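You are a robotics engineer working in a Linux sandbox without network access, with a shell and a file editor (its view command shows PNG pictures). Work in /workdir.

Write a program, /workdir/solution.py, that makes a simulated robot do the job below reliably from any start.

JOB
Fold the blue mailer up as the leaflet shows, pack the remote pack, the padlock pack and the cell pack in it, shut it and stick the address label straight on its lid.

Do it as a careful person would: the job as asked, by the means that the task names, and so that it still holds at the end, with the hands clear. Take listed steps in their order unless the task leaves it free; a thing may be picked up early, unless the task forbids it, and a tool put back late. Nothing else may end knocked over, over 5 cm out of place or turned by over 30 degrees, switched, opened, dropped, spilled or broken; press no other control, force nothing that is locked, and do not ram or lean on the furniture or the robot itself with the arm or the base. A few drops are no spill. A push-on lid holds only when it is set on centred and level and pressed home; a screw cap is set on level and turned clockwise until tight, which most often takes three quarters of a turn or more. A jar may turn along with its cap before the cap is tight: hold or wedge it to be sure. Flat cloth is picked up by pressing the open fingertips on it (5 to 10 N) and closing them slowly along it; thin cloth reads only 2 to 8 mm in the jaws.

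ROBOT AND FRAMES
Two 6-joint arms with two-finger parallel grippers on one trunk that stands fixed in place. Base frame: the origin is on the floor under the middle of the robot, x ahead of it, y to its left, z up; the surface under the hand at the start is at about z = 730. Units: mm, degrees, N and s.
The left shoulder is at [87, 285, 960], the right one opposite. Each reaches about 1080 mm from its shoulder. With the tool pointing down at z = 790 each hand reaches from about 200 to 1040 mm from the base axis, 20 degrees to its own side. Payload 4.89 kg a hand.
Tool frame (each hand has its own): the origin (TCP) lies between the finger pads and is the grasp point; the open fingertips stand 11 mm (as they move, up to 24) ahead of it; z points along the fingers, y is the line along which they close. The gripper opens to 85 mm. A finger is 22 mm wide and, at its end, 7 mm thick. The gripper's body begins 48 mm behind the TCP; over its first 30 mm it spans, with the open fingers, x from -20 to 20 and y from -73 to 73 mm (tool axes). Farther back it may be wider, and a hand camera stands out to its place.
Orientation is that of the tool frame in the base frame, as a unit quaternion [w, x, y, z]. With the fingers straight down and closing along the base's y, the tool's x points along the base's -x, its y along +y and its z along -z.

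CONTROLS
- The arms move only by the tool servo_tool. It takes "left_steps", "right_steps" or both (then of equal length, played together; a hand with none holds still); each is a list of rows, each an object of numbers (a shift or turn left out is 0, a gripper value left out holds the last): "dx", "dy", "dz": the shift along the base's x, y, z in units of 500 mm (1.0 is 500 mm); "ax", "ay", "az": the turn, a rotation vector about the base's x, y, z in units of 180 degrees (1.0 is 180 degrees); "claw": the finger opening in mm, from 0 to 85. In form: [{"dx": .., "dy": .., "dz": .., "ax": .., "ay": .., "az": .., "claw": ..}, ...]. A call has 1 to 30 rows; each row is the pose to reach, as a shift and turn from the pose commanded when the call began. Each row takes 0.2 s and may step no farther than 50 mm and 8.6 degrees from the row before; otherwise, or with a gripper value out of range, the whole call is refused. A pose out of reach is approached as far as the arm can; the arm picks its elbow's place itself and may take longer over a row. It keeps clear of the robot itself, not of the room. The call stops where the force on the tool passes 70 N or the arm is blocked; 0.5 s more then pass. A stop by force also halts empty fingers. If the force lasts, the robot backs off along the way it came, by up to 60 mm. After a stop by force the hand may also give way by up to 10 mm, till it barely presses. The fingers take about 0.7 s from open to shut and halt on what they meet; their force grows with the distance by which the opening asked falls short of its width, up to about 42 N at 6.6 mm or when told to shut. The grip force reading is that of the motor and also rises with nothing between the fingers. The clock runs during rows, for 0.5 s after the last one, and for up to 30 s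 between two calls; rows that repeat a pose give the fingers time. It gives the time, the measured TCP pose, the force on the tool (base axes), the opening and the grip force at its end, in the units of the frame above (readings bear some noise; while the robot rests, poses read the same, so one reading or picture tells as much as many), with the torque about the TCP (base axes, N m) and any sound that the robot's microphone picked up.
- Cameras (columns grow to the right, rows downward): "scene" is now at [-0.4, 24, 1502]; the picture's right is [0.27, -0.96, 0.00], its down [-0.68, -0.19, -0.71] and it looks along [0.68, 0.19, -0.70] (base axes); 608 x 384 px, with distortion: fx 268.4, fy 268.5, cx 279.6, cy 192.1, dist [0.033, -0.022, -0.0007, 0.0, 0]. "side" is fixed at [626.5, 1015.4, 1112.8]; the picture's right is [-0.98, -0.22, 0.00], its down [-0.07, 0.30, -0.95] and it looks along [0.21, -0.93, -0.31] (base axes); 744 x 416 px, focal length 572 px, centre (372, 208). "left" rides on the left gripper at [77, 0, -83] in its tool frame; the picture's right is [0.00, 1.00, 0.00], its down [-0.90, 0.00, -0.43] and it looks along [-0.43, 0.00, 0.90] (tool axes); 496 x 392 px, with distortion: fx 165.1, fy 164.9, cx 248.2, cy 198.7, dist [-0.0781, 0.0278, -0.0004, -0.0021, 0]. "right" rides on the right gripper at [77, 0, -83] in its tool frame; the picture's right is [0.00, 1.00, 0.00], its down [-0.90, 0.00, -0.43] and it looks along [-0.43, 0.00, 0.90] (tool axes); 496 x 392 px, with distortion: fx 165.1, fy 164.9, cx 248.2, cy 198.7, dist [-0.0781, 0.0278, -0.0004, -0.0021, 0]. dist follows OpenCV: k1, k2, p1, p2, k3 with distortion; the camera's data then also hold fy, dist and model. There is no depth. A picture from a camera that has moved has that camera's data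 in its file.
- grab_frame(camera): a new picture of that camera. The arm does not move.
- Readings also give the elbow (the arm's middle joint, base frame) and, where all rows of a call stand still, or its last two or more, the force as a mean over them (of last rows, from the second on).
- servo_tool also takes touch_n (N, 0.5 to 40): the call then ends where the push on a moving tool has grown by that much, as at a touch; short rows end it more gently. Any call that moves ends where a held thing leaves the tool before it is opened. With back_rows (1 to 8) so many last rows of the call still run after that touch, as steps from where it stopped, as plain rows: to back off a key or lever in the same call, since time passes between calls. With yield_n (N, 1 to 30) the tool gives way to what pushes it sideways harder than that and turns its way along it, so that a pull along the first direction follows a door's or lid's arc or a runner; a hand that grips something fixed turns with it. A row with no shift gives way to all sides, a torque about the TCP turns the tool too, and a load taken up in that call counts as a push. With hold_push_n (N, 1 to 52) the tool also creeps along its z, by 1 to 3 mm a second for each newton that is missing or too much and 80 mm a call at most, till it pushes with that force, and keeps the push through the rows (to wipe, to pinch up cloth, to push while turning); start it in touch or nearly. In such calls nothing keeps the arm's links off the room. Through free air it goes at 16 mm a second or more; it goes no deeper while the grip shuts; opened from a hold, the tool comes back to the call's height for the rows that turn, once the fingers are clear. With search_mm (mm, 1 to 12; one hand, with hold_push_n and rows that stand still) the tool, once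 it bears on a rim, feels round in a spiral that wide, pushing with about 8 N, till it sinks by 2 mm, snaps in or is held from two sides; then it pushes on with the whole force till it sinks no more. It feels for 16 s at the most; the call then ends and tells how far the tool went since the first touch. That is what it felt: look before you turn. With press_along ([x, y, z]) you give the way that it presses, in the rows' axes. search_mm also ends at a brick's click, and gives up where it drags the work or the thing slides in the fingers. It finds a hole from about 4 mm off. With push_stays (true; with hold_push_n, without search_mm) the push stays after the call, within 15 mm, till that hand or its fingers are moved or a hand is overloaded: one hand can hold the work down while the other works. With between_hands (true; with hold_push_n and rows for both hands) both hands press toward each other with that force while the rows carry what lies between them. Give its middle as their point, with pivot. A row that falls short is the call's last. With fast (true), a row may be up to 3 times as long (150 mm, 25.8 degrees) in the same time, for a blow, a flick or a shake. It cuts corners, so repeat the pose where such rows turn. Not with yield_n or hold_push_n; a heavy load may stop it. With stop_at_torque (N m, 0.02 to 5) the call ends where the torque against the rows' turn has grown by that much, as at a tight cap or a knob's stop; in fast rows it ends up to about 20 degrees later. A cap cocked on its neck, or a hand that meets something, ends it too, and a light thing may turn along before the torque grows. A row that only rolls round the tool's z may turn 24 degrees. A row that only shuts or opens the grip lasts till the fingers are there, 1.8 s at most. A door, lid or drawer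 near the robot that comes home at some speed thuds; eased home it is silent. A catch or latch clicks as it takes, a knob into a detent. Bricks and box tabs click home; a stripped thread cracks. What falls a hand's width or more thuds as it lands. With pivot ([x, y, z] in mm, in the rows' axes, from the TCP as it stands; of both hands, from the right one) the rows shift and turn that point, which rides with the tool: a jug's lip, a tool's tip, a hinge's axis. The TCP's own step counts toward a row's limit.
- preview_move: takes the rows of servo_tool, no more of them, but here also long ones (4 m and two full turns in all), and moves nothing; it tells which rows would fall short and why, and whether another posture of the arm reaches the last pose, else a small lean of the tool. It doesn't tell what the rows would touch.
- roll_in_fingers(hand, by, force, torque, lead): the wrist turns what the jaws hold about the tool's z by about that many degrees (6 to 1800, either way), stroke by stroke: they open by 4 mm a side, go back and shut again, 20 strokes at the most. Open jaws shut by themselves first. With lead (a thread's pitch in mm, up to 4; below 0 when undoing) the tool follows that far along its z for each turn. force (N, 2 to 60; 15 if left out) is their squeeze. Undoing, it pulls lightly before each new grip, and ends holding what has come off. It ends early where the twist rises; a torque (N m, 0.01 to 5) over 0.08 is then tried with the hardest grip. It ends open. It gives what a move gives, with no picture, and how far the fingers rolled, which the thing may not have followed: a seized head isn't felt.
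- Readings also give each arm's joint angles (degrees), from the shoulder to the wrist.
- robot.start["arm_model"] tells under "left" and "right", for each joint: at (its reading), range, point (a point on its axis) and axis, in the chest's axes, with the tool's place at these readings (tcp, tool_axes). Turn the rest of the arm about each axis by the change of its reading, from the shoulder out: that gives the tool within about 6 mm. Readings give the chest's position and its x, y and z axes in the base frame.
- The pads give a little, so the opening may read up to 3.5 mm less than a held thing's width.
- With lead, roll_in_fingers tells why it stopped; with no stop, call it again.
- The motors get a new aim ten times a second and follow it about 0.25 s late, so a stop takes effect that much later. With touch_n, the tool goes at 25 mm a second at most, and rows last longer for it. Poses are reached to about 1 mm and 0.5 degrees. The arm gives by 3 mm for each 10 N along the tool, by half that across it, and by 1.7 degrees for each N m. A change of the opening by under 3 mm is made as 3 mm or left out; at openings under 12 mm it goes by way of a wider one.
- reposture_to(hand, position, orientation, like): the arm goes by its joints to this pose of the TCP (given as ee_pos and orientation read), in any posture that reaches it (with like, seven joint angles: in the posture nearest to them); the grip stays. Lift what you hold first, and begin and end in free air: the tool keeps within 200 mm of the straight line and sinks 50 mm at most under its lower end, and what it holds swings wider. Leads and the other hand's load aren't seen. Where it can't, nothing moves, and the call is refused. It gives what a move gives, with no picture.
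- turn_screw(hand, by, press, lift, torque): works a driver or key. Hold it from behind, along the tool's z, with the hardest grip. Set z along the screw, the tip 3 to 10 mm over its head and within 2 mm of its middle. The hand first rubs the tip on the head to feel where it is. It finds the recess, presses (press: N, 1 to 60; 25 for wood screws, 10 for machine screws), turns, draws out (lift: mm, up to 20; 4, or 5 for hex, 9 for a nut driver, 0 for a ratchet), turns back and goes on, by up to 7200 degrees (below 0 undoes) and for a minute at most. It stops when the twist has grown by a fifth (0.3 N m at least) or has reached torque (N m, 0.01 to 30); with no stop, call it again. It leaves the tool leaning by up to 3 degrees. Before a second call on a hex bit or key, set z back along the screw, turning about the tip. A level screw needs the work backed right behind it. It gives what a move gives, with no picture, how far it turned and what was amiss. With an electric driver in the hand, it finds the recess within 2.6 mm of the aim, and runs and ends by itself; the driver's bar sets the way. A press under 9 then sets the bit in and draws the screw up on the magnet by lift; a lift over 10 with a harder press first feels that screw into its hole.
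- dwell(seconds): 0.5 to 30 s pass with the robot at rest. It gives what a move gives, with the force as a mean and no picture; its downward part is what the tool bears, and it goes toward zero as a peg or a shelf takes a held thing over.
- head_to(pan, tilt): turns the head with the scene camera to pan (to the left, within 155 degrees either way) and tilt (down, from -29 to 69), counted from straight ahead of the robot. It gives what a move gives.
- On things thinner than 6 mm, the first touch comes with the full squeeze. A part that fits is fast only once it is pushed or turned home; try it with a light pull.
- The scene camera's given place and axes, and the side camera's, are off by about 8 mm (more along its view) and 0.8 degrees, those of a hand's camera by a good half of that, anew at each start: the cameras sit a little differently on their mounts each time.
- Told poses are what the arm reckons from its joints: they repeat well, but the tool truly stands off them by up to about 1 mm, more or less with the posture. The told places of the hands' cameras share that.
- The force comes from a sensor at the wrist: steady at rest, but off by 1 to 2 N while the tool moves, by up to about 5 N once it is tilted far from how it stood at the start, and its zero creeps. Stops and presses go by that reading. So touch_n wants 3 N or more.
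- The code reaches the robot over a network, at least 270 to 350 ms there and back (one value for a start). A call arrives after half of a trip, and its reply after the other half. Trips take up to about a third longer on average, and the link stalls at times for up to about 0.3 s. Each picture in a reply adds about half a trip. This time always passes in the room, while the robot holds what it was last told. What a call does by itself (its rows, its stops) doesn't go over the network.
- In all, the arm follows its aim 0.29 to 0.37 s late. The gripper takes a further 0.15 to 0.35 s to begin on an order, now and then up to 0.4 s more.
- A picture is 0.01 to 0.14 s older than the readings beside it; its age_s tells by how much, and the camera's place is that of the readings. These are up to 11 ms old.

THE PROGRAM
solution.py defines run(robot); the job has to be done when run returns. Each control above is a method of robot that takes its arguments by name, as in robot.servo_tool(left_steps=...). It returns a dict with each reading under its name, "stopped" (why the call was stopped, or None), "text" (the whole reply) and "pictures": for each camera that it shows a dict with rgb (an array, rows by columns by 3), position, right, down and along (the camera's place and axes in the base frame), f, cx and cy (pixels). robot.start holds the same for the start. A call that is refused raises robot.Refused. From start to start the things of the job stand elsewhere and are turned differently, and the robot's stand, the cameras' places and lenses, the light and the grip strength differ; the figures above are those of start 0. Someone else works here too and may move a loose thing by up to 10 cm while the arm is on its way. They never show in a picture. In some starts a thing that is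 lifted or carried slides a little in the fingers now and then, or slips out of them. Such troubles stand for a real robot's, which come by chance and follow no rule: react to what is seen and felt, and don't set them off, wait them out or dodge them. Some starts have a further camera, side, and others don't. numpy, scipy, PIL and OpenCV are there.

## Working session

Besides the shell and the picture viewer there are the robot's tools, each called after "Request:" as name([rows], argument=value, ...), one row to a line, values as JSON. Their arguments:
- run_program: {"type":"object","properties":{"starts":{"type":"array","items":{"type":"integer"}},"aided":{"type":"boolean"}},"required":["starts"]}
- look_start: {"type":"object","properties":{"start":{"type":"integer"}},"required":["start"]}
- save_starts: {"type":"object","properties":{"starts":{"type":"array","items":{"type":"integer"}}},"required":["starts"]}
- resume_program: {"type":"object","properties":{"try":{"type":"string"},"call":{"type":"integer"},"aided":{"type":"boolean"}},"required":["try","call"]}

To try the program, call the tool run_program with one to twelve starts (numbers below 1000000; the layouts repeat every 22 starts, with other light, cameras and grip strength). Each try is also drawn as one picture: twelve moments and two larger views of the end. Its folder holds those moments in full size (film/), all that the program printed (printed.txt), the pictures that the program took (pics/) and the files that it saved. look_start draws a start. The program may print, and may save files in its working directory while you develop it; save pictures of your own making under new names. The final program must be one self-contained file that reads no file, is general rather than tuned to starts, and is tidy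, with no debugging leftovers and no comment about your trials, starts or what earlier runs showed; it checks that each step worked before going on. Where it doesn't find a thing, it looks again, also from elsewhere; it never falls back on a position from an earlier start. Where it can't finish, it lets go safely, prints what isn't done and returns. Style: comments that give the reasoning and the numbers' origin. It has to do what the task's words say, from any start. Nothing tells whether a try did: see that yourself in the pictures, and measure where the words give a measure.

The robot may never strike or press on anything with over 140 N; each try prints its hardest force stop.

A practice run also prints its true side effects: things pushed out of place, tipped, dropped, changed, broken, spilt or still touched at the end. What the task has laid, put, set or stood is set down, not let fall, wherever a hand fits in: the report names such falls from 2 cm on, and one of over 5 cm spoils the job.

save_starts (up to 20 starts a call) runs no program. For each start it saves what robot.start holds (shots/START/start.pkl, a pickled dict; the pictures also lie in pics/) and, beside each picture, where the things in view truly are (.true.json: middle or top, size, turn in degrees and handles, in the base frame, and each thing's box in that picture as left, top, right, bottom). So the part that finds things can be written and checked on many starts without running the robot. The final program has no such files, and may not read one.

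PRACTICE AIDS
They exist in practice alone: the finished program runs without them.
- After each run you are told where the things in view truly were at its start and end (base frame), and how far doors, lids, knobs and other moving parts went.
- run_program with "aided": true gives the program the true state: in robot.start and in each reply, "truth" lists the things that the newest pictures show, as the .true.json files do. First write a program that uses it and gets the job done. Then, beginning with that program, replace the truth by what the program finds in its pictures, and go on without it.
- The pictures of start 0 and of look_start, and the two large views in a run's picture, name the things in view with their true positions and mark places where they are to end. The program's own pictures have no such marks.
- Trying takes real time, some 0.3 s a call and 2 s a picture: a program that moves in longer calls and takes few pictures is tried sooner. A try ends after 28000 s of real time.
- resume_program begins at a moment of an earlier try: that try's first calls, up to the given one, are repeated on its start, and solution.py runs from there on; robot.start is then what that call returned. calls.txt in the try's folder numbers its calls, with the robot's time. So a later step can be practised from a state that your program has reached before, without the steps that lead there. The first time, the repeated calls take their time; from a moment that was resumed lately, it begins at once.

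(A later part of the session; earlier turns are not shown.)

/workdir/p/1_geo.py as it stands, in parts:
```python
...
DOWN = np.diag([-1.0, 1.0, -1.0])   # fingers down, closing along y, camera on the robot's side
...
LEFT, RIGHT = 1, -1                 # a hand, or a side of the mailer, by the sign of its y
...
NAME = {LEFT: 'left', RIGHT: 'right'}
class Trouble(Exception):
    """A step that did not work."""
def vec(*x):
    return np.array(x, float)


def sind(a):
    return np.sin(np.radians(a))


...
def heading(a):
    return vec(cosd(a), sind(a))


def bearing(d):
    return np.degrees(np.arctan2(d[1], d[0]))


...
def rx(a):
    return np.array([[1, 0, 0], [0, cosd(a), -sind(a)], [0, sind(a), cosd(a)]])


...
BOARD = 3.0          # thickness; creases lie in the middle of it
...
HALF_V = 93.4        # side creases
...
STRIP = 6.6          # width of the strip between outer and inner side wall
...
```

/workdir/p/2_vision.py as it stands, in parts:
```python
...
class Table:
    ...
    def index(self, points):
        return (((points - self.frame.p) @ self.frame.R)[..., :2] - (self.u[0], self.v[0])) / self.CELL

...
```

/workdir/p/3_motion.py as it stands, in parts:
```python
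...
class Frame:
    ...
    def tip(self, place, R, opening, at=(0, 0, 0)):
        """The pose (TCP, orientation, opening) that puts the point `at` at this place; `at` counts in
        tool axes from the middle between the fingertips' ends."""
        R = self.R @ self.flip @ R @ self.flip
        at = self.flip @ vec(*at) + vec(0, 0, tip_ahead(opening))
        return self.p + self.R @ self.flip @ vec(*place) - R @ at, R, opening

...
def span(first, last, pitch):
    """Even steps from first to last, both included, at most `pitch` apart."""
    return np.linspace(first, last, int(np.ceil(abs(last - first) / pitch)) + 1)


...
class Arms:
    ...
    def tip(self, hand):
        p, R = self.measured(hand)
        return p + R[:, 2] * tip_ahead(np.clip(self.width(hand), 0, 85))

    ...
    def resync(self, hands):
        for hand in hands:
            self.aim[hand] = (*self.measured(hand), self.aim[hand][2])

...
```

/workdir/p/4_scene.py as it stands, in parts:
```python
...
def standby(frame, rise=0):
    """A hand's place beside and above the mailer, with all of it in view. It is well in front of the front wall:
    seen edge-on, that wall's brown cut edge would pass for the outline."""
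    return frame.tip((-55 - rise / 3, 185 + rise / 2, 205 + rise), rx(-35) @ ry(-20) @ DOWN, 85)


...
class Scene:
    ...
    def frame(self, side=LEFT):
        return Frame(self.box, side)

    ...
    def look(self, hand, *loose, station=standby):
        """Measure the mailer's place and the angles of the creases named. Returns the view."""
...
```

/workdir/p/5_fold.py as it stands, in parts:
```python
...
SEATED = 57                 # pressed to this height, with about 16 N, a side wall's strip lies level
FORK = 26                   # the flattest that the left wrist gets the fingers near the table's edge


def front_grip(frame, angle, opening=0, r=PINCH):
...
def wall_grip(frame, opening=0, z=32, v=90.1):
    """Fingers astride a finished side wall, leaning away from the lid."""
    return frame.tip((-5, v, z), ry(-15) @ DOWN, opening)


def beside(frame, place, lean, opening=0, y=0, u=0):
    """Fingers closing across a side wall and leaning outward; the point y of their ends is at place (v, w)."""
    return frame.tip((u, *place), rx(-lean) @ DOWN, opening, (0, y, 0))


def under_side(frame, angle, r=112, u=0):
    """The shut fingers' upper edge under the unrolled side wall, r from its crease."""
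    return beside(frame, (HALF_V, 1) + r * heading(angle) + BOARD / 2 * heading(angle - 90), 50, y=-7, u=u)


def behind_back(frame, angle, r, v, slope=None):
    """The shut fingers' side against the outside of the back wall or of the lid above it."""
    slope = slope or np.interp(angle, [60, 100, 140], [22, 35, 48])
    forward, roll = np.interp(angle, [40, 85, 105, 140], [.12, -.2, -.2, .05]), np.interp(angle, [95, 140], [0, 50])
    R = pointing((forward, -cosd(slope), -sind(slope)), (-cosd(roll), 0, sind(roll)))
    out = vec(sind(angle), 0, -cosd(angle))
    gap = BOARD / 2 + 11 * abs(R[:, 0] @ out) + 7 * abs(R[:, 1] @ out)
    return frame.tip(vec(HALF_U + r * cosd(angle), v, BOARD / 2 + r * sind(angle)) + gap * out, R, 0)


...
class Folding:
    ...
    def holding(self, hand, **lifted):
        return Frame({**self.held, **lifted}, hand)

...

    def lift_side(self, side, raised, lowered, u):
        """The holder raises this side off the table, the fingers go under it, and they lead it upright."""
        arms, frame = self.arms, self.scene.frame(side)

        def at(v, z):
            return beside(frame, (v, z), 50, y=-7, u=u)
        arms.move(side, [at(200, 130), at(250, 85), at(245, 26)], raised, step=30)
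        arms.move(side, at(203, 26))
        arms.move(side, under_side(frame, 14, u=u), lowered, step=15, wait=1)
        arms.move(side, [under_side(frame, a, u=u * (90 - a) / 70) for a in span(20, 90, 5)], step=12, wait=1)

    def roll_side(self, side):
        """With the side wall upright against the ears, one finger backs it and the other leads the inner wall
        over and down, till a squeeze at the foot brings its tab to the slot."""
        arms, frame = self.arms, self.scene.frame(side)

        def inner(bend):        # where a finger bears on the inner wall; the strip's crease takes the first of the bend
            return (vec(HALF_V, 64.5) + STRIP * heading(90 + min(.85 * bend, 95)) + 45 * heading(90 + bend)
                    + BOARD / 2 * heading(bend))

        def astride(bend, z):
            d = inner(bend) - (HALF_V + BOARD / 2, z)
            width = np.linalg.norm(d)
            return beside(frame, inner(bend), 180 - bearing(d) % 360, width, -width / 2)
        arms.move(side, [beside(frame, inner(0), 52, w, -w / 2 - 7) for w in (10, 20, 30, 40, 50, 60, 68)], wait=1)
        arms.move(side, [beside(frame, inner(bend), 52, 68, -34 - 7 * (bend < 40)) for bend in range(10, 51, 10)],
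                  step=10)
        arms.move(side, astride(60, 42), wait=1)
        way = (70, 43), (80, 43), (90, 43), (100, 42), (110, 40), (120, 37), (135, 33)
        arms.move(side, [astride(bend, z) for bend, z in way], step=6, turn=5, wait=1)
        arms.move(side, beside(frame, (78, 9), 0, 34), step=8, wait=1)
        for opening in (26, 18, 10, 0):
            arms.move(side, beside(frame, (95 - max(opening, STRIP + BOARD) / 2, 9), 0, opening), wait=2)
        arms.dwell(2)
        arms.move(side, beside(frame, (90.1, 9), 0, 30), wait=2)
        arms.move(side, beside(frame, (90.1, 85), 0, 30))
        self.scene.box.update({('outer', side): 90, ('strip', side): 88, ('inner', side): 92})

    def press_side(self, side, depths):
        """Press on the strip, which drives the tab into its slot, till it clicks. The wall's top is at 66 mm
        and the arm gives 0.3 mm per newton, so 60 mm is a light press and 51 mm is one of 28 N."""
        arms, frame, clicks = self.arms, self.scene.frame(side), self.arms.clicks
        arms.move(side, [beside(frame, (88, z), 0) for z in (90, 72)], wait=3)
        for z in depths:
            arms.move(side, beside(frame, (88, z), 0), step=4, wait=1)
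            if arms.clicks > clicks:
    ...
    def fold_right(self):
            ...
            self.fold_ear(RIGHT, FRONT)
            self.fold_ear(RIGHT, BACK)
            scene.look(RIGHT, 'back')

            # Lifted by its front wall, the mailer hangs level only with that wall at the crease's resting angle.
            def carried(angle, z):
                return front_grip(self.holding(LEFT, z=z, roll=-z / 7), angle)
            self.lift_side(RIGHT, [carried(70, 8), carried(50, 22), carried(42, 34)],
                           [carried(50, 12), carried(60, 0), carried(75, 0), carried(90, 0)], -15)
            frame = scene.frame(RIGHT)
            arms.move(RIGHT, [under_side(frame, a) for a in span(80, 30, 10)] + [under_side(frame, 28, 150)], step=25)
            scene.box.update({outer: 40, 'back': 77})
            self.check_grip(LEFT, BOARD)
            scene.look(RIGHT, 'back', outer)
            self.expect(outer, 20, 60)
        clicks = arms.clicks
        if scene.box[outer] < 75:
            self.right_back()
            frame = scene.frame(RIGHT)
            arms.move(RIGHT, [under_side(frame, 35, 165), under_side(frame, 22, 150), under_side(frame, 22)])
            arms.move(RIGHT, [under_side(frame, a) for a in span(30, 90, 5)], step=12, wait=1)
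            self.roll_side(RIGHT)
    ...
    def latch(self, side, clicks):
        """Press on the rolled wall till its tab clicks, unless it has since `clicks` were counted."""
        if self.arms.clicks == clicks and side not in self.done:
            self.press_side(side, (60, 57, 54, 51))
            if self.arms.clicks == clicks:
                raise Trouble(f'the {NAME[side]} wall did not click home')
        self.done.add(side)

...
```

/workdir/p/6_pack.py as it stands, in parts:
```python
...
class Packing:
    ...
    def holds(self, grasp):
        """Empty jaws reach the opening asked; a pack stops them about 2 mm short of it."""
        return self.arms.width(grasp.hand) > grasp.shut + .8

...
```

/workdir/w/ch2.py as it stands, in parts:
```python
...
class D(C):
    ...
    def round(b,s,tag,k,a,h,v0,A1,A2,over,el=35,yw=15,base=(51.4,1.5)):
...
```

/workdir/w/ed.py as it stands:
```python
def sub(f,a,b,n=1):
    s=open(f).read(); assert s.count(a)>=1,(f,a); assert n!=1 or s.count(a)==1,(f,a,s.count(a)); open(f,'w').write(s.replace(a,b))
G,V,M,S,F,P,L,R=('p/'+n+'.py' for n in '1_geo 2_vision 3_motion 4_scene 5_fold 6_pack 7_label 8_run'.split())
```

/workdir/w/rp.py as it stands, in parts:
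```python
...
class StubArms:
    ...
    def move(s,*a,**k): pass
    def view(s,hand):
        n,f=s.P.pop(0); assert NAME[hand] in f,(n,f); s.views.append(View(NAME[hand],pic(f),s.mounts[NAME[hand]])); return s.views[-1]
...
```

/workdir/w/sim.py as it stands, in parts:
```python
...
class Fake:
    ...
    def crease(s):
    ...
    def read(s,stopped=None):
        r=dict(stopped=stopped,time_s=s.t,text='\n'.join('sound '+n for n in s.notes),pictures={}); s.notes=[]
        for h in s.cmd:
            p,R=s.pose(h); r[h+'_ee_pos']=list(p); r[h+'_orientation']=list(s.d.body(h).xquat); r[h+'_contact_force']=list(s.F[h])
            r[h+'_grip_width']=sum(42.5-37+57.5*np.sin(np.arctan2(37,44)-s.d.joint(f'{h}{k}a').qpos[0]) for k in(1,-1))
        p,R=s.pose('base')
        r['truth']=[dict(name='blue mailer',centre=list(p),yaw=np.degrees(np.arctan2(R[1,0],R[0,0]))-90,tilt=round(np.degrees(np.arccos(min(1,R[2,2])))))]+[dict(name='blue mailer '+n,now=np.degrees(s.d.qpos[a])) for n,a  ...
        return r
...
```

View /workdir/w/m.jpg

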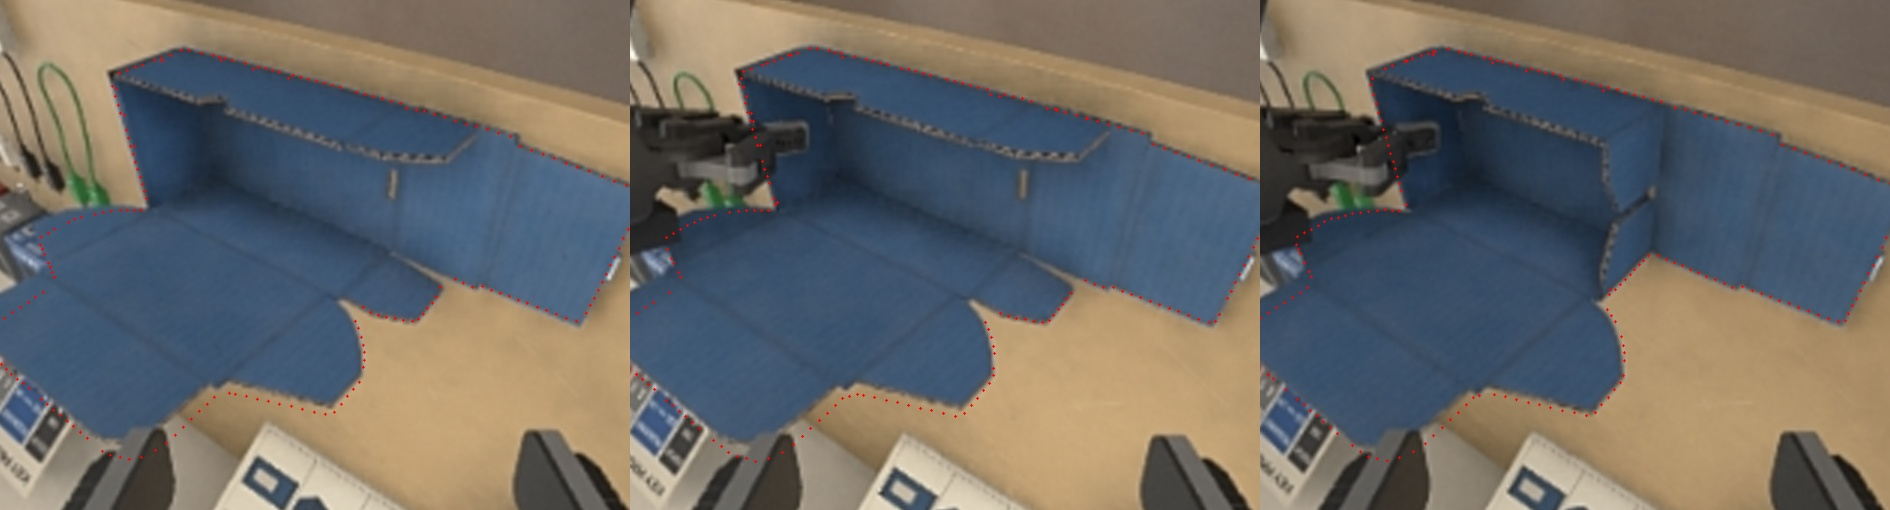

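```bash
cd /workdir; cat > w/x.py <<'E'
def CUSTOM(scene,folding,packing,labelling):
    arms=scene.arms; self=folding; self.held={**self.held,**scene.home}
    arms.aim={LEFT:standby(scene.frame()),RIGHT:wall_grip(self.holding(RIGHT))}; arms.resync([LEFT])
    arms.view(LEFT)
    def rolled(angle): return wall_grip(self.holding(RIGHT, z=HALF_V * sind(angle), roll=angle))
    self.lift_side(LEFT, [rolled(0), rolled(5), rolled(10)], [rolled(5), rolled(0)], 0)
    _m=arms.move
    def mv(*a,**k):
        r=_m(*a,**k); arms.view(LEFT); return r
    arms.move=mv
    self.roll_side(LEFT)
CALL=330
E
w/build dev "RESUME=('/workdir/w/s148.pk',9);$(cat w/x.py)"; for f in runs/046_start*/log.txt; do echo -n "$f "; awk '/^== 4/{exit} {if(match($0,/ lid=-?[0-9]+/) && $0 ~ /^#/) printf "%s:%s ", $2, substr($0,RSTART+5,RLENGTH-5)} END{print ""}' $f; done
```

```text
runs/046_start25/log.txt swing_bottom16:5 overbend_back9:0 right_back8:5 right_back9:1 right_back8:5 right_back9:1 
runs/046_start26/log.txt swing_bottom16:3 overbend_back9:0 right_back8:4 right_back9:1 right_back8:5 right_back9:1 
runs/046_start27/log.txt swing_bottom16:5 overbend_back9:0 right_back8:5 right_back9:2 right_back8:6 right_back9:1 
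runs/046_start30/log.txt swing_bottom15:2 right_back8:4 right_back9:1 right_back8:5 right_back9:1 
runs/046_start35/log.txt swing_bottom16:4 overbend_back9:0 right_back8:5 right_back9:1 right_back8:6 right_back9:1 
runs/046_start36/log.txt swing_bottom16:3 overbend_back9:0 right_back8:5 right_back9:1 right_back8:5 right_back9:1 
runs/046_start40/log.txt swing_bottom16:4 overbend_back9:0 right_back8:4 right_back9:1 right_back8:5 right_back9:1 
runs/046_start41/log.txt swing_bottom16:4 overbend_back9:0 right_back8:6 right_back9:1 right_back8:6 right_back9:1 
runs/046_start42/log.txt swing_bottom16:4 overbend_back9:0 right_back8:4 right_back9:1 right_back8:5 right_back9:1 
runs/046_start43/log.txt swing_bottom16:4 overbend_back9:0 right_back8:4 right_back9:1 right_back8:5 right_back9:1 
runs/046_start46/log.txt swing_bottom16:4 overbend_back9:0 right_back8:4 right_back9:1 right_back8:4 right_back9:1 
runs/046_start56/log.txt swing_bottom16:4 overbend_back9:0 right_back8:5 right_back9:1 right_back8:5 right_back9:1 Traceback (most recent call last):
  File "<string>", line 1, in <module>
    import ast;ast.parse(open('solution.py').read())
               ~~~~~~~~~^^^^^^^^^^^^^^^^^^^^^^^^^^^^
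    return compile(source, filename, mode, flags,
                   _feature_version=feature_version, optimize=optimize)
  File "<unknown>", line 2024
    RESUME=('/workdir/w/s148.pk',9);def CUSTOM(scene,folding,packing,labelling):
                                    ^^^
SyntaxError: invalid syntax
```

Request:
resume_program(try="064_start148", call=330, aided=true)

```text
start 148: the program crashed; ended at 556 s after 0 calls; force stops 0; side effects: order box right side is still touched; order box right inner is still touched; picture: runs/065_start148/film.png
truly, at the start (base frame, mm): blue mailer middle [787.0, 301.0, 731.0], turned -68.0 degrees; remote pack middle [729.0, 35.0, 739.0], turned -31.0 degrees; blue mailer inside top [790.0, 302.0, 733.0], turned -68.0 degrees; padlock pack middle [820.0, 8.0, 738.0], turned -107.0 degrees; cell pack middle [986.0, 86.0, 738.0], turned 153.0 degrees; address label middle [938.0, 551.0, 806.0], turned -79.0 degrees; blue mailer left front ear middle [669.0, 375.0, 731.0], turned to -0.0 degrees (shut 90.0, open 0.0); blue mailer left inner wall middle [714.0, 481.0, 731.0], turned to -0.0 degrees (shut 90.0, open 0.0); blue mailer left wall top middle [727.0, 449.0, 731.0], turned to -0.0 degrees (shut 90.0, open 0.0); blue mailer left outer wall middle [740.0, 417.0, 731.0], turned to -0.0 degrees (shut 90.0, open 0.0); blue mailer front wall middle [710.0, 270.0, 731.0], turned to 0.0 degrees (shut 90.0, open 0.0); green lead middle [777.0, -70.0, 734.0]; black lead middle [777.0, -175.0, 734.0]; blue mailer left back ear middle [820.0, 436.0, 731.0], turned to 0.0 degrees (shut 90.0, open 0.0)
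truly, at the end (base frame, mm): blue mailer middle [719.0, 216.0, 732.0], turned -90.0 degrees; remote pack middle [678.0, -144.0, 739.0], turned -90.0 degrees; blue mailer inside top [723.0, 216.0, 733.0], turned -90.0 degrees; padlock pack middle [670.0, -211.0, 738.0], turned -90.0 degrees; cell pack middle [668.0, -274.0, 738.0], turned 90.0 degrees; address label middle [938.0, 551.0, 806.0], turned -79.0 degrees; blue mailer right wall top middle [720.0, 125.0, 795.0], turned to 88.4 degrees (shut 90.0, open 0.0); blue mailer right inner wall middle [720.0, 129.0, 764.0], turned to 92.1 degrees (shut 90.0, open 0.0); blue mailer right outer wall middle [720.0, 122.0, 763.0], turned to 89.6 degrees (shut 90.0, open 0.0); blue mailer right front ear middle [690.0, 125.0, 762.0], turned to 89.4 degrees (shut 90.0, open 0.0); blue mailer right back ear middle [749.0, 125.0, 762.0], turned to 89.4 degrees (shut 90.0, open 0.0); blue mailer right lid wing middle [768.0, 111.0, 844.0], turned to 1.4 degrees (shut 90.0, open 0.0); blue mailer front wall middle [667.0, 215.0, 763.0], turned to 89.0 degrees (shut 90.0, open 0.0); blue mailer back wall middle [771.0, 216.0, 763.0], turned to 89.4 degrees (shut 90.0, open 0.0); blue mailer lid middle [768.0, 216.0, 844.0], turned to 4.8 degrees (shut 90.0, open 0.0); blue mailer left lid wing middle [768.0, 321.0, 844.0], turned to -0.8 degrees (shut 90.0, open 0.0)
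truly, parts that move: blue mailer left front ear turns from 90 (shut) to 0 (open) degrees: -0 at the start, -0 to 170.6 on the way, 89.5 at the end; blue mailer left inner wall turns from 90 (shut) to 0 (open) degrees: -0 at the start, -0 to 0.4 on the way, 0.4 at the end; blue mailer left wall top turns from 90 (shut) to 0 (open) degrees: -0 at the start, -0 to 0.6 on the way, 0.6 at the end; blue mailer left outer wall turns from 90 (shut) to 0 (open) degrees: -0 at the start, -0 to 1.7 on the way, 0.4 at the end; blue mailer front wall turns from 90 (shut) to 0 (open) degrees: 0 at the start, 0 to 94 on the way, 89 at the end; blue mailer left back ear turns from 90 (shut) to 0 (open) degrees: 0 at the start, -11.8 to 172 on the way, 91.4 at the end; blue mailer back wall turns from 90 (shut) to 0 (open) degrees: -0 at the start, -0 to 148.3 on the way, 89.4 at the end; blue mailer right back ear turns from 90 (shut) to 0 (open) degrees: 0 at the start, -27.8 to 172 on the way, 89.4 at the end
Traceback (most recent call last):
  File "solution.py", line 2024
    RESUME=('/workdir/w/s148.pk',9);def CUSTOM(scene,folding,packing,labelling):
                                    ^^^
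SyntaxError: invalid syntax
```

```bash
cd /workdir; sed -i '1i\\' w/x.py; w/build dev "RESUME=('/workdir/w/s148.pk',9)
$(cat w/x.py)"
```

```text
(no output)
```

Request:
resume_program(try="064_start148", call=330, aided=true)

```text
start 148: the program ran to its end; ended at 595 s after 28 calls; force stops 0; side effects: order box flap is still touched; order box right side is still touched; order box right inner is still touched; order box left inner is still touched; picture: runs/066_start148/film.png
truly, at the start (base frame, mm): blue mailer middle [787.0, 301.0, 731.0], turned -68.0 degrees; remote pack middle [729.0, 35.0, 739.0], turned -31.0 degrees; blue mailer inside top [790.0, 302.0, 733.0], turned -68.0 degrees; padlock pack middle [820.0, 8.0, 738.0], turned -107.0 degrees; cell pack middle [986.0, 86.0, 738.0], turned 153.0 degrees; address label middle [938.0, 551.0, 806.0], turned -79.0 degrees; blue mailer left front ear middle [669.0, 375.0, 731.0], turned to -0.0 degrees (shut 90.0, open 0.0); blue mailer left inner wall middle [714.0, 481.0, 731.0], turned to -0.0 degrees (shut 90.0, open 0.0); blue mailer left wall top middle [727.0, 449.0, 731.0], turned to -0.0 degrees (shut 90.0, open 0.0); blue mailer left outer wall middle [740.0, 417.0, 731.0], turned to -0.0 degrees (shut 90.0, open 0.0); blue mailer front wall middle [710.0, 270.0, 731.0], turned to 0.0 degrees (shut 90.0, open 0.0); green lead middle [777.0, -70.0, 734.0]; black lead middle [777.0, -175.0, 734.0]; blue mailer left back ear middle [820.0, 436.0, 731.0], turned to 0.0 degrees (shut 90.0, open 0.0)
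truly, at the end (base frame, mm): blue mailer middle [718.0, 215.0, 735.0], turned -90.0 degrees; remote pack middle [678.0, -144.0, 739.0], turned -90.0 degrees; blue mailer inside top [723.0, 215.0, 736.0], turned -90.0 degrees; address label middle [938.0, 551.0, 806.0], turned -79.0 degrees; blue mailer right wall top middle [721.0, 125.0, 797.0], turned to 87.2 degrees (shut 90.0, open 0.0); blue mailer right inner wall middle [720.0, 128.0, 767.0], turned to 93.3 degrees (shut 90.0, open 0.0); blue mailer right outer wall middle [720.0, 122.0, 766.0], turned to 90.3 degrees (shut 90.0, open 0.0); blue mailer right front ear middle [690.0, 125.0, 766.0], turned to 89.8 degrees (shut 90.0, open 0.0); blue mailer left inner wall middle [722.0, 310.0, 805.0], turned to 50.9 degrees (shut 90.0, open 0.0); blue mailer right back ear middle [750.0, 125.0, 764.0], turned to 89.8 degrees (shut 90.0, open 0.0); blue mailer left lid wing middle [769.0, 319.0, 846.0], turned to 0.4 degrees (shut 90.0, open 0.0); blue mailer left wall top middle [721.0, 340.0, 793.0], turned to 52.5 degrees (shut 90.0, open 0.0); blue mailer left front ear middle [691.0, 305.0, 768.0], turned to 89.3 degrees (shut 90.0, open 0.0); blue mailer left outer wall middle [720.0, 325.0, 763.0], turned to 58.0 degrees (shut 90.0, open 0.0); blue mailer left back ear middle [750.0, 306.0, 766.0], turned to 88.3 degrees (shut 90.0, open 0.0); blue mailer right lid wing middle [769.0, 109.0, 843.0], turned to 1.4 degrees (shut 90.0, open 0.0)
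truly, parts that move: blue mailer left front ear turns from 90 (shut) to 0 (open) degrees: -0 at the start, -0 to 90.1 on the way, 89.3 at the end; blue mailer left inner wall turns from 90 (shut) to 0 (open) degrees: -0 at the start, -0 to 85.8 on the way, 50.9 at the end; blue mailer left wall top turns from 90 (shut) to 0 (open) degrees: -0 at the start, -0 to 90.1 on the way, 52.5 at the end; blue mailer left outer wall turns from 90 (shut) to 0 (open) degrees: -0 at the start, -0 to 90.4 on the way, 58 at the end; blue mailer front wall turns from 90 (shut) to 0 (open) degrees: 0 at the start, 0 to 89 on the way, 89 at the end; blue mailer left back ear turns from 90 (shut) to 0 (open) degrees: 0 at the start, 0 to 91.3 on the way, 88.3 at the end; blue mailer right wall top turns from 90 (shut) to 0 (open) degrees: 88.4 at the start, 87.2 to 88.6 on the way, 87.2 at the end; blue mailer right inner wall turns from 90 (shut) to 0 (open) degrees: 92.1 at the start, 91.9 to 93.3 on the way, 93.3 at the end
The mailer is folded, packed, shut and labelled.
```

```bash
cd /workdir; cut -c1-200 runs/066_start148/log.txt; awk '/^== 4/{p=1} /^== 5/{exit} p' runs/046_start26/log.txt | grep -E "lift_side|roll_side|press_side" | cut -c1-160
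```

```text
#332 lift_side6 L(0,250,21)w0 R(-3,-95,31)w10 Rs=88 Ri=92 Ro=90 Rfe=89 front=89 back=89 lid=5 M(-3,-2,18,-1,10) rem(-48,-359,9,-1,0) pad(-57,-426,8,-1,0) cell(-60,-489,8,-1,0) lab(218,333,76,10,0)
#333 lift_side7 L(0,207,20)w0
#334 lift_side8 L(0,208,21)w0 R(-4,-90,31)w10 Li=6 Ls=7 Lo=12 M(-4,-1,3,-1,1)
#335 lift_side9 L(0,100,108)w0 FL(1,5,-1) Lo=83 Lbe=91
#336 roll_side13 L(0,121,84)w68 Lo=85
#338 roll_side14 L(0,77,73)w68 FL(1,6,1) Li=13 Ls=36 Lo=90 Lfe=90
#340 roll_side16 L(0,73,67)w68 FL(1,5,2) Ls=46
#342 roll_side18 L(6,80,48)w42 FL(-1,21,25) FR(-1,-12,1) Li=44 Ls=84 Lo=86 Lbe=89 M(0,-6,2,-3,0)
#344 roll_side19 L(9,82,39)w34 FL(-8,17,55) FR(5,-10,1) Li=59 Ls=90 Lo=89 Rbe=90
#346 roll_side21 L(7,84,34)w27 FL(-9,11,47) FR(6,-10,2) Li=74 M(0,-6,4,-3,3)
#348 roll_side21 L(8,82,33)w21 FL(-4,-1,45) FR(3,-7,2) Li=76
#350 roll_side21 L(8,83,33)w19 FL(-2,-11,44) Ls=87 M(0,-3,4,-4,3)
#352 roll_side21 L(8,84,33)w19 FL(-2,-9,44) Li=81
#354 roll_side22 FL(-1,-7,43) Li=86 Ls=82
#355 roll_side23 L(6,90,32)w30 FL(-9,4,44) FR(4,-2,3)
#357 roll_side24 L(0,91,85)w29 Li=51 Ls=52 Lo=58 M(-5,-1,5,-1,3)
== end call 358 t=595
#265 lift_side6 L(0,249,20)w0 FL(-3,0,4) R(-4,-94,32)w10 M(-1,0,17,-1,10)
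#266 lift_side7 L(0,207,21)w0 FL(-2,0,4)
#267 lift_side8 L(0,207,20)w0 FL(-3,1,4) R(-4,-89,33)w10 Li=6 Ls=7 Lo=12 M(-1,1,3,-1,1)
#268 lift_side9 L(0,99,108)w0 FL(-3,1,4) Lo=84
#269 roll_side13 L(0,120,84)w68 FL(-2,1,5)
#270 roll_side14 L(0,77,73)w68 FL(-3,2,5) Li=13 Ls=36 Lo=90
#271 roll_side16 L(0,73,67)w68 FL(-2,1,6) Ls=47
#272 roll_side18 L(1,75,35)w41 Li=33 Ls=99
#273 roll_side19 L(0,78,9)w34 Li=56
#274 roll_side21 L(0,82,9)w27 Li=73 Ls=90
#275 roll_side21 L(0,85,10)w20 Li=90 Ls=79
#276 roll_side21 L(0,90,10)w12 Li=108 Ls=70
#277 roll_side21 L(0,90,10)w10
#278 roll_side22
#279 roll_side23 L(0,89,9)w30 Li=104 Ls=76
#280 roll_side24 L(0,90,85)w30
#281 press_side4 L(0,88,72)w0
#282 press_side6 L(0,88,66)w0 FL(-3,-1,14) |heard: click Li=88 Ls=92
#283 press_side9 L(0,88,89)w0
#284 press_side4 L(0,88,72)w0
#285 press_side6 L(0,87,66)w0 FL(-3,0,15) Li=86 Ls=94
#286 press_side9 L(0,88,90)w0
```

```bash
cd /workdir; cat > /tmp/e.py <<'E'
exec(open('w/ed.py').read())
sub(F,"""FORK = 26                   # the flattest that the left wrist gets the fingers near the table's edge
""","""FORK = 26                   # the flattest that the left wrist gets the fingers near the table's edge
OFF_LID = -18               # u of an upright hand: its wrist is 90 mm thick, and the lid's top may lean in to u = 37
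""")
sub(F,"""def beside(frame, place, lean, opening=0, y=0, u=0):""","""def beside(frame, place, lean, opening=0, y=0, u=OFF_LID):""")
sub(F,"""def under_side(frame, angle, r=112, u=0):""","""def under_side(frame, angle, r=112, u=OFF_LID):""")
sub(F,"""def behind_back(frame""","""def round_hook(frame, angle, r=45, lean=50, opening=85):
    \"\"\"The open jaws round a half-rolled side wall, the lower finger under it, r from its crease.\"\"\"
    place = (HALF_V, BOARD / 2) + r * heading(angle) + BOARD / 2 * heading(angle - 90)
    return beside(frame, place, lean, opening, opening / 2)


def on_inner(bend):
    \"\"\"(v, w) where a finger bears on the inner wall; the strip's crease takes the first of the bend.\"\"\"
    return (vec(HALF_V, 64.5) + STRIP * heading(90 + min(.85 * bend, 95)) + 45 * heading(90 + bend)
            + BOARD / 2 * heading(bend))


def astride(frame, bend, z):
    \"\"\"One finger on the inner wall and the other behind the outer wall, at height z.\"\"\"
    d = on_inner(bend) - (HALF_V + BOARD / 2, z)
    width = np.linalg.norm(d)
    return beside(frame, on_inner(bend), 180 - bearing(d) % 360, width, -width / 2)


def behind_back(frame""")
s=open(F).read(); a=s.index("    def roll_side(self, side):"); b=s.index("        arms.move(side, beside(frame, (78, 9), 0, 34)")
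s=s[:a]+'''    def roll_side(self, side):
        """With the side wall upright against the ears, one finger backs it and the other leads the inner wall over."""
        arms, frame = self.arms, self.scene.frame(side)
        arms.move(side, [beside(frame, on_inner(0), 52, w, -w / 2 - 7) for w in (10, 20, 30, 40, 50, 60, 68)], wait=1)
        arms.move(side, [beside(frame, on_inner(bend), 52, 68, -34 - 7 * (bend < 40)) for bend in range(10, 51, 10)],
                  step=10)
        arms.move(side, astride(frame, 60, 42), wait=1)
        self.finish_roll(side, 70)

    def raise_and_roll(self, side):
        """Lead a side wall upright from where it has sprung back to, and roll it. After a roll that missed the slot
        it has the shape of a hook, which the wide open jaws get round."""
        arms, frame = self.arms, self.scene.frame(side)
        if not self.scene.box.get(('strip', side)):
            arms.move(side, [under_side(frame, 35, 165), under_side(frame, 22, 150), under_side(frame, 22)])
            arms.move(side, [under_side(frame, a) for a in span(30, 90, 5)], step=12, wait=1)
            self.roll_side(side)
        else:
            arms.move(side, [round_hook(frame, 45, 150), round_hook(frame, 24, 110), round_hook(frame, 24)], step=25)
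            arms.move(side, [round_hook(frame, a) for a in span(30, 90, 5)] + [round_hook(frame, 90, 42, 25)]
                      + [round_hook(frame, 90, 42, 25, opening) for opening in (77, 69, 61)], step=12, turn=5, wait=1)
            self.finish_roll(side, 100)

    def sprung_back(self, side):
        """Note the hook that a side wall becomes when it is let go before its tab holds."""
        self.scene.box.update({('outer', side): 40, ('strip', side): 50, ('inner', side): 46})

    def finish_roll(self, side, first):
        """Lead the inner wall down from this bend on, till a squeeze at the foot brings its tab to the slot."""
        arms, frame = self.arms, self.scene.frame(side)
        self.sprung_back(side)
        way = (70, 43), (80, 43), (90, 43), (100, 42), (110, 40), (120, 37), (135, 33)
        arms.move(side, [astride(frame, bend, z) for bend, z in way if bend >= first], step=6, turn=5, wait=1)
'''+s[b:]
open(F,'w').write(s)
sub(F,"""            frame = scene.frame(RIGHT)
            arms.move(RIGHT, [under_side(frame, 35, 165), under_side(frame, 22, 150), under_side(frame, 22)])
            arms.move(RIGHT, [under_side(frame, a) for a in span(30, 90, 5)], step=12, wait=1)
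            self.roll_side(RIGHT)
""","""            self.raise_and_roll(RIGHT)
""")
sub(F,"""            if self.arms.clicks == clicks:
                raise Trouble(f'the {NAME[side]} wall did not click home')""","""            if self.arms.clicks == clicks:
                self.sprung_back(side)
                raise Trouble(f'the {NAME[side]} wall did not click home')""")
sub(F,"""            self.roll_side(LEFT)
        self.latch(LEFT, clicks)""","""            self.roll_side(LEFT)
        elif scene.box[outer] < 75:
            scene.look(LEFT)
            self.raise_and_roll(LEFT)
        self.latch(LEFT, clicks)""")
sub(F,"""    def lift_side(self, side, raised, lowered, u):""","""    def lift_side(self, side, raised, lowered):""")
sub(F,"""            return beside(frame, (v, z), 50, y=-7, u=u)
""","""            return beside(frame, (v, z), 50, y=-7)
""")
sub(F,"""under_side(frame, 14, u=u), lowered""","""under_side(frame, 14), lowered""")
sub(F,"""under_side(frame, a, u=u * (90 - a) / 70) for""","""under_side(frame, a) for""")
sub(F,"""carried(90, 0)], -15)""","""carried(90, 0)])""")
sub(F,"""[rolled(5), rolled(0)], 0)""","""[rolled(5), rolled(0)])""")
sub(F,"""def beside(frame, place, lean, opening=0, y=0, u=OFF_LID):""","""def beside(frame, place, lean, opening=0, y=0):""")
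sub(F,"""frame.tip((u, *place), rx(-lean) @ DOWN""","""frame.tip((OFF_LID, *place), rx(-lean) @ DOWN""")
sub(F,"""def under_side(frame, angle, r=112, u=OFF_LID):""","""def under_side(frame, angle, r=112):""")
sub(F,"""50, y=-7, u=u)""","""50, y=-7)""")
E
python /tmp/e.py; grep -n "beside(\|under_side(" p/*.py | cut -c1-150
```

```text
p/5_fold.py:26:def beside(frame, place, lean, opening=0, y=0):
p/5_fold.py:31:def under_side(frame, angle, r=112):
p/5_fold.py:33:    return beside(frame, (HALF_V, 1) + r * heading(angle) + BOARD / 2 * heading(angle - 90), 50, y=-7)
p/5_fold.py:39:    return beside(frame, place, lean, opening, opening / 2)
p/5_fold.py:52:    return beside(frame, on_inner(bend), 180 - bearing(d) % 360, width, -width / 2)
p/5_fold.py:262:        self.arms.move(RIGHT, beside(frame, (195, 100), 35))        # round the wing's end
p/5_fold.py:287:            return beside(frame, (v, z), 50, y=-7)
p/5_fold.py:290:        arms.move(side, under_side(frame, 14), lowered, step=15, wait=1)
p/5_fold.py:291:        arms.move(side, [under_side(frame, a) for a in span(20, 90, 5)], step=12, wait=1)
p/5_fold.py:296:        arms.move(side, [beside(frame, on_inner(0), 52, w, -w / 2 - 7) for w in (10, 20, 30, 40, 50, 60, 68)], wait=1)
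p/5_fold.py:297:        arms.move(side, [beside(frame, on_inner(bend), 52, 68, -34 - 7 * (bend < 40)) for bend in range(10, 51, 10)],
p/5_fold.py:307:            arms.move(side, [under_side(frame, 35, 165), under_side(frame, 22, 150), under_side(frame, 22)])
p/5_fold.py:308:            arms.move(side, [under_side(frame, a) for a in span(30, 90, 5)], step=12, wait=1)
p/5_fold.py:326:        arms.move(side, beside(frame, (78, 9), 0, 34), step=8, wait=1)
p/5_fold.py:328:            arms.move(side, beside(frame, (95 - max(opening, STRIP + BOARD) / 2, 9), 0, opening), wait=2)
p/5_fold.py:330:        arms.move(side, beside(frame, (90.1, 9), 0, 30), wait=2)
p/5_fold.py:331:        arms.move(side, beside(frame, (90.1, 85), 0, 30))
p/5_fold.py:338:        arms.move(side, [beside(frame, (88, z), 0) for z in (90, 72)], wait=3)
p/5_fold.py:340:            arms.move(side, beside(frame, (88, z), 0), step=4, wait=1)
p/5_fold.py:343:        arms.move(side, beside(frame, (88, 90), 0))
p/5_fold.py:362:            arms.move(RIGHT, [under_side(frame, a) for a in span(80, 30, 10)] + [under_side(frame, 28, 150)], step=25)
```

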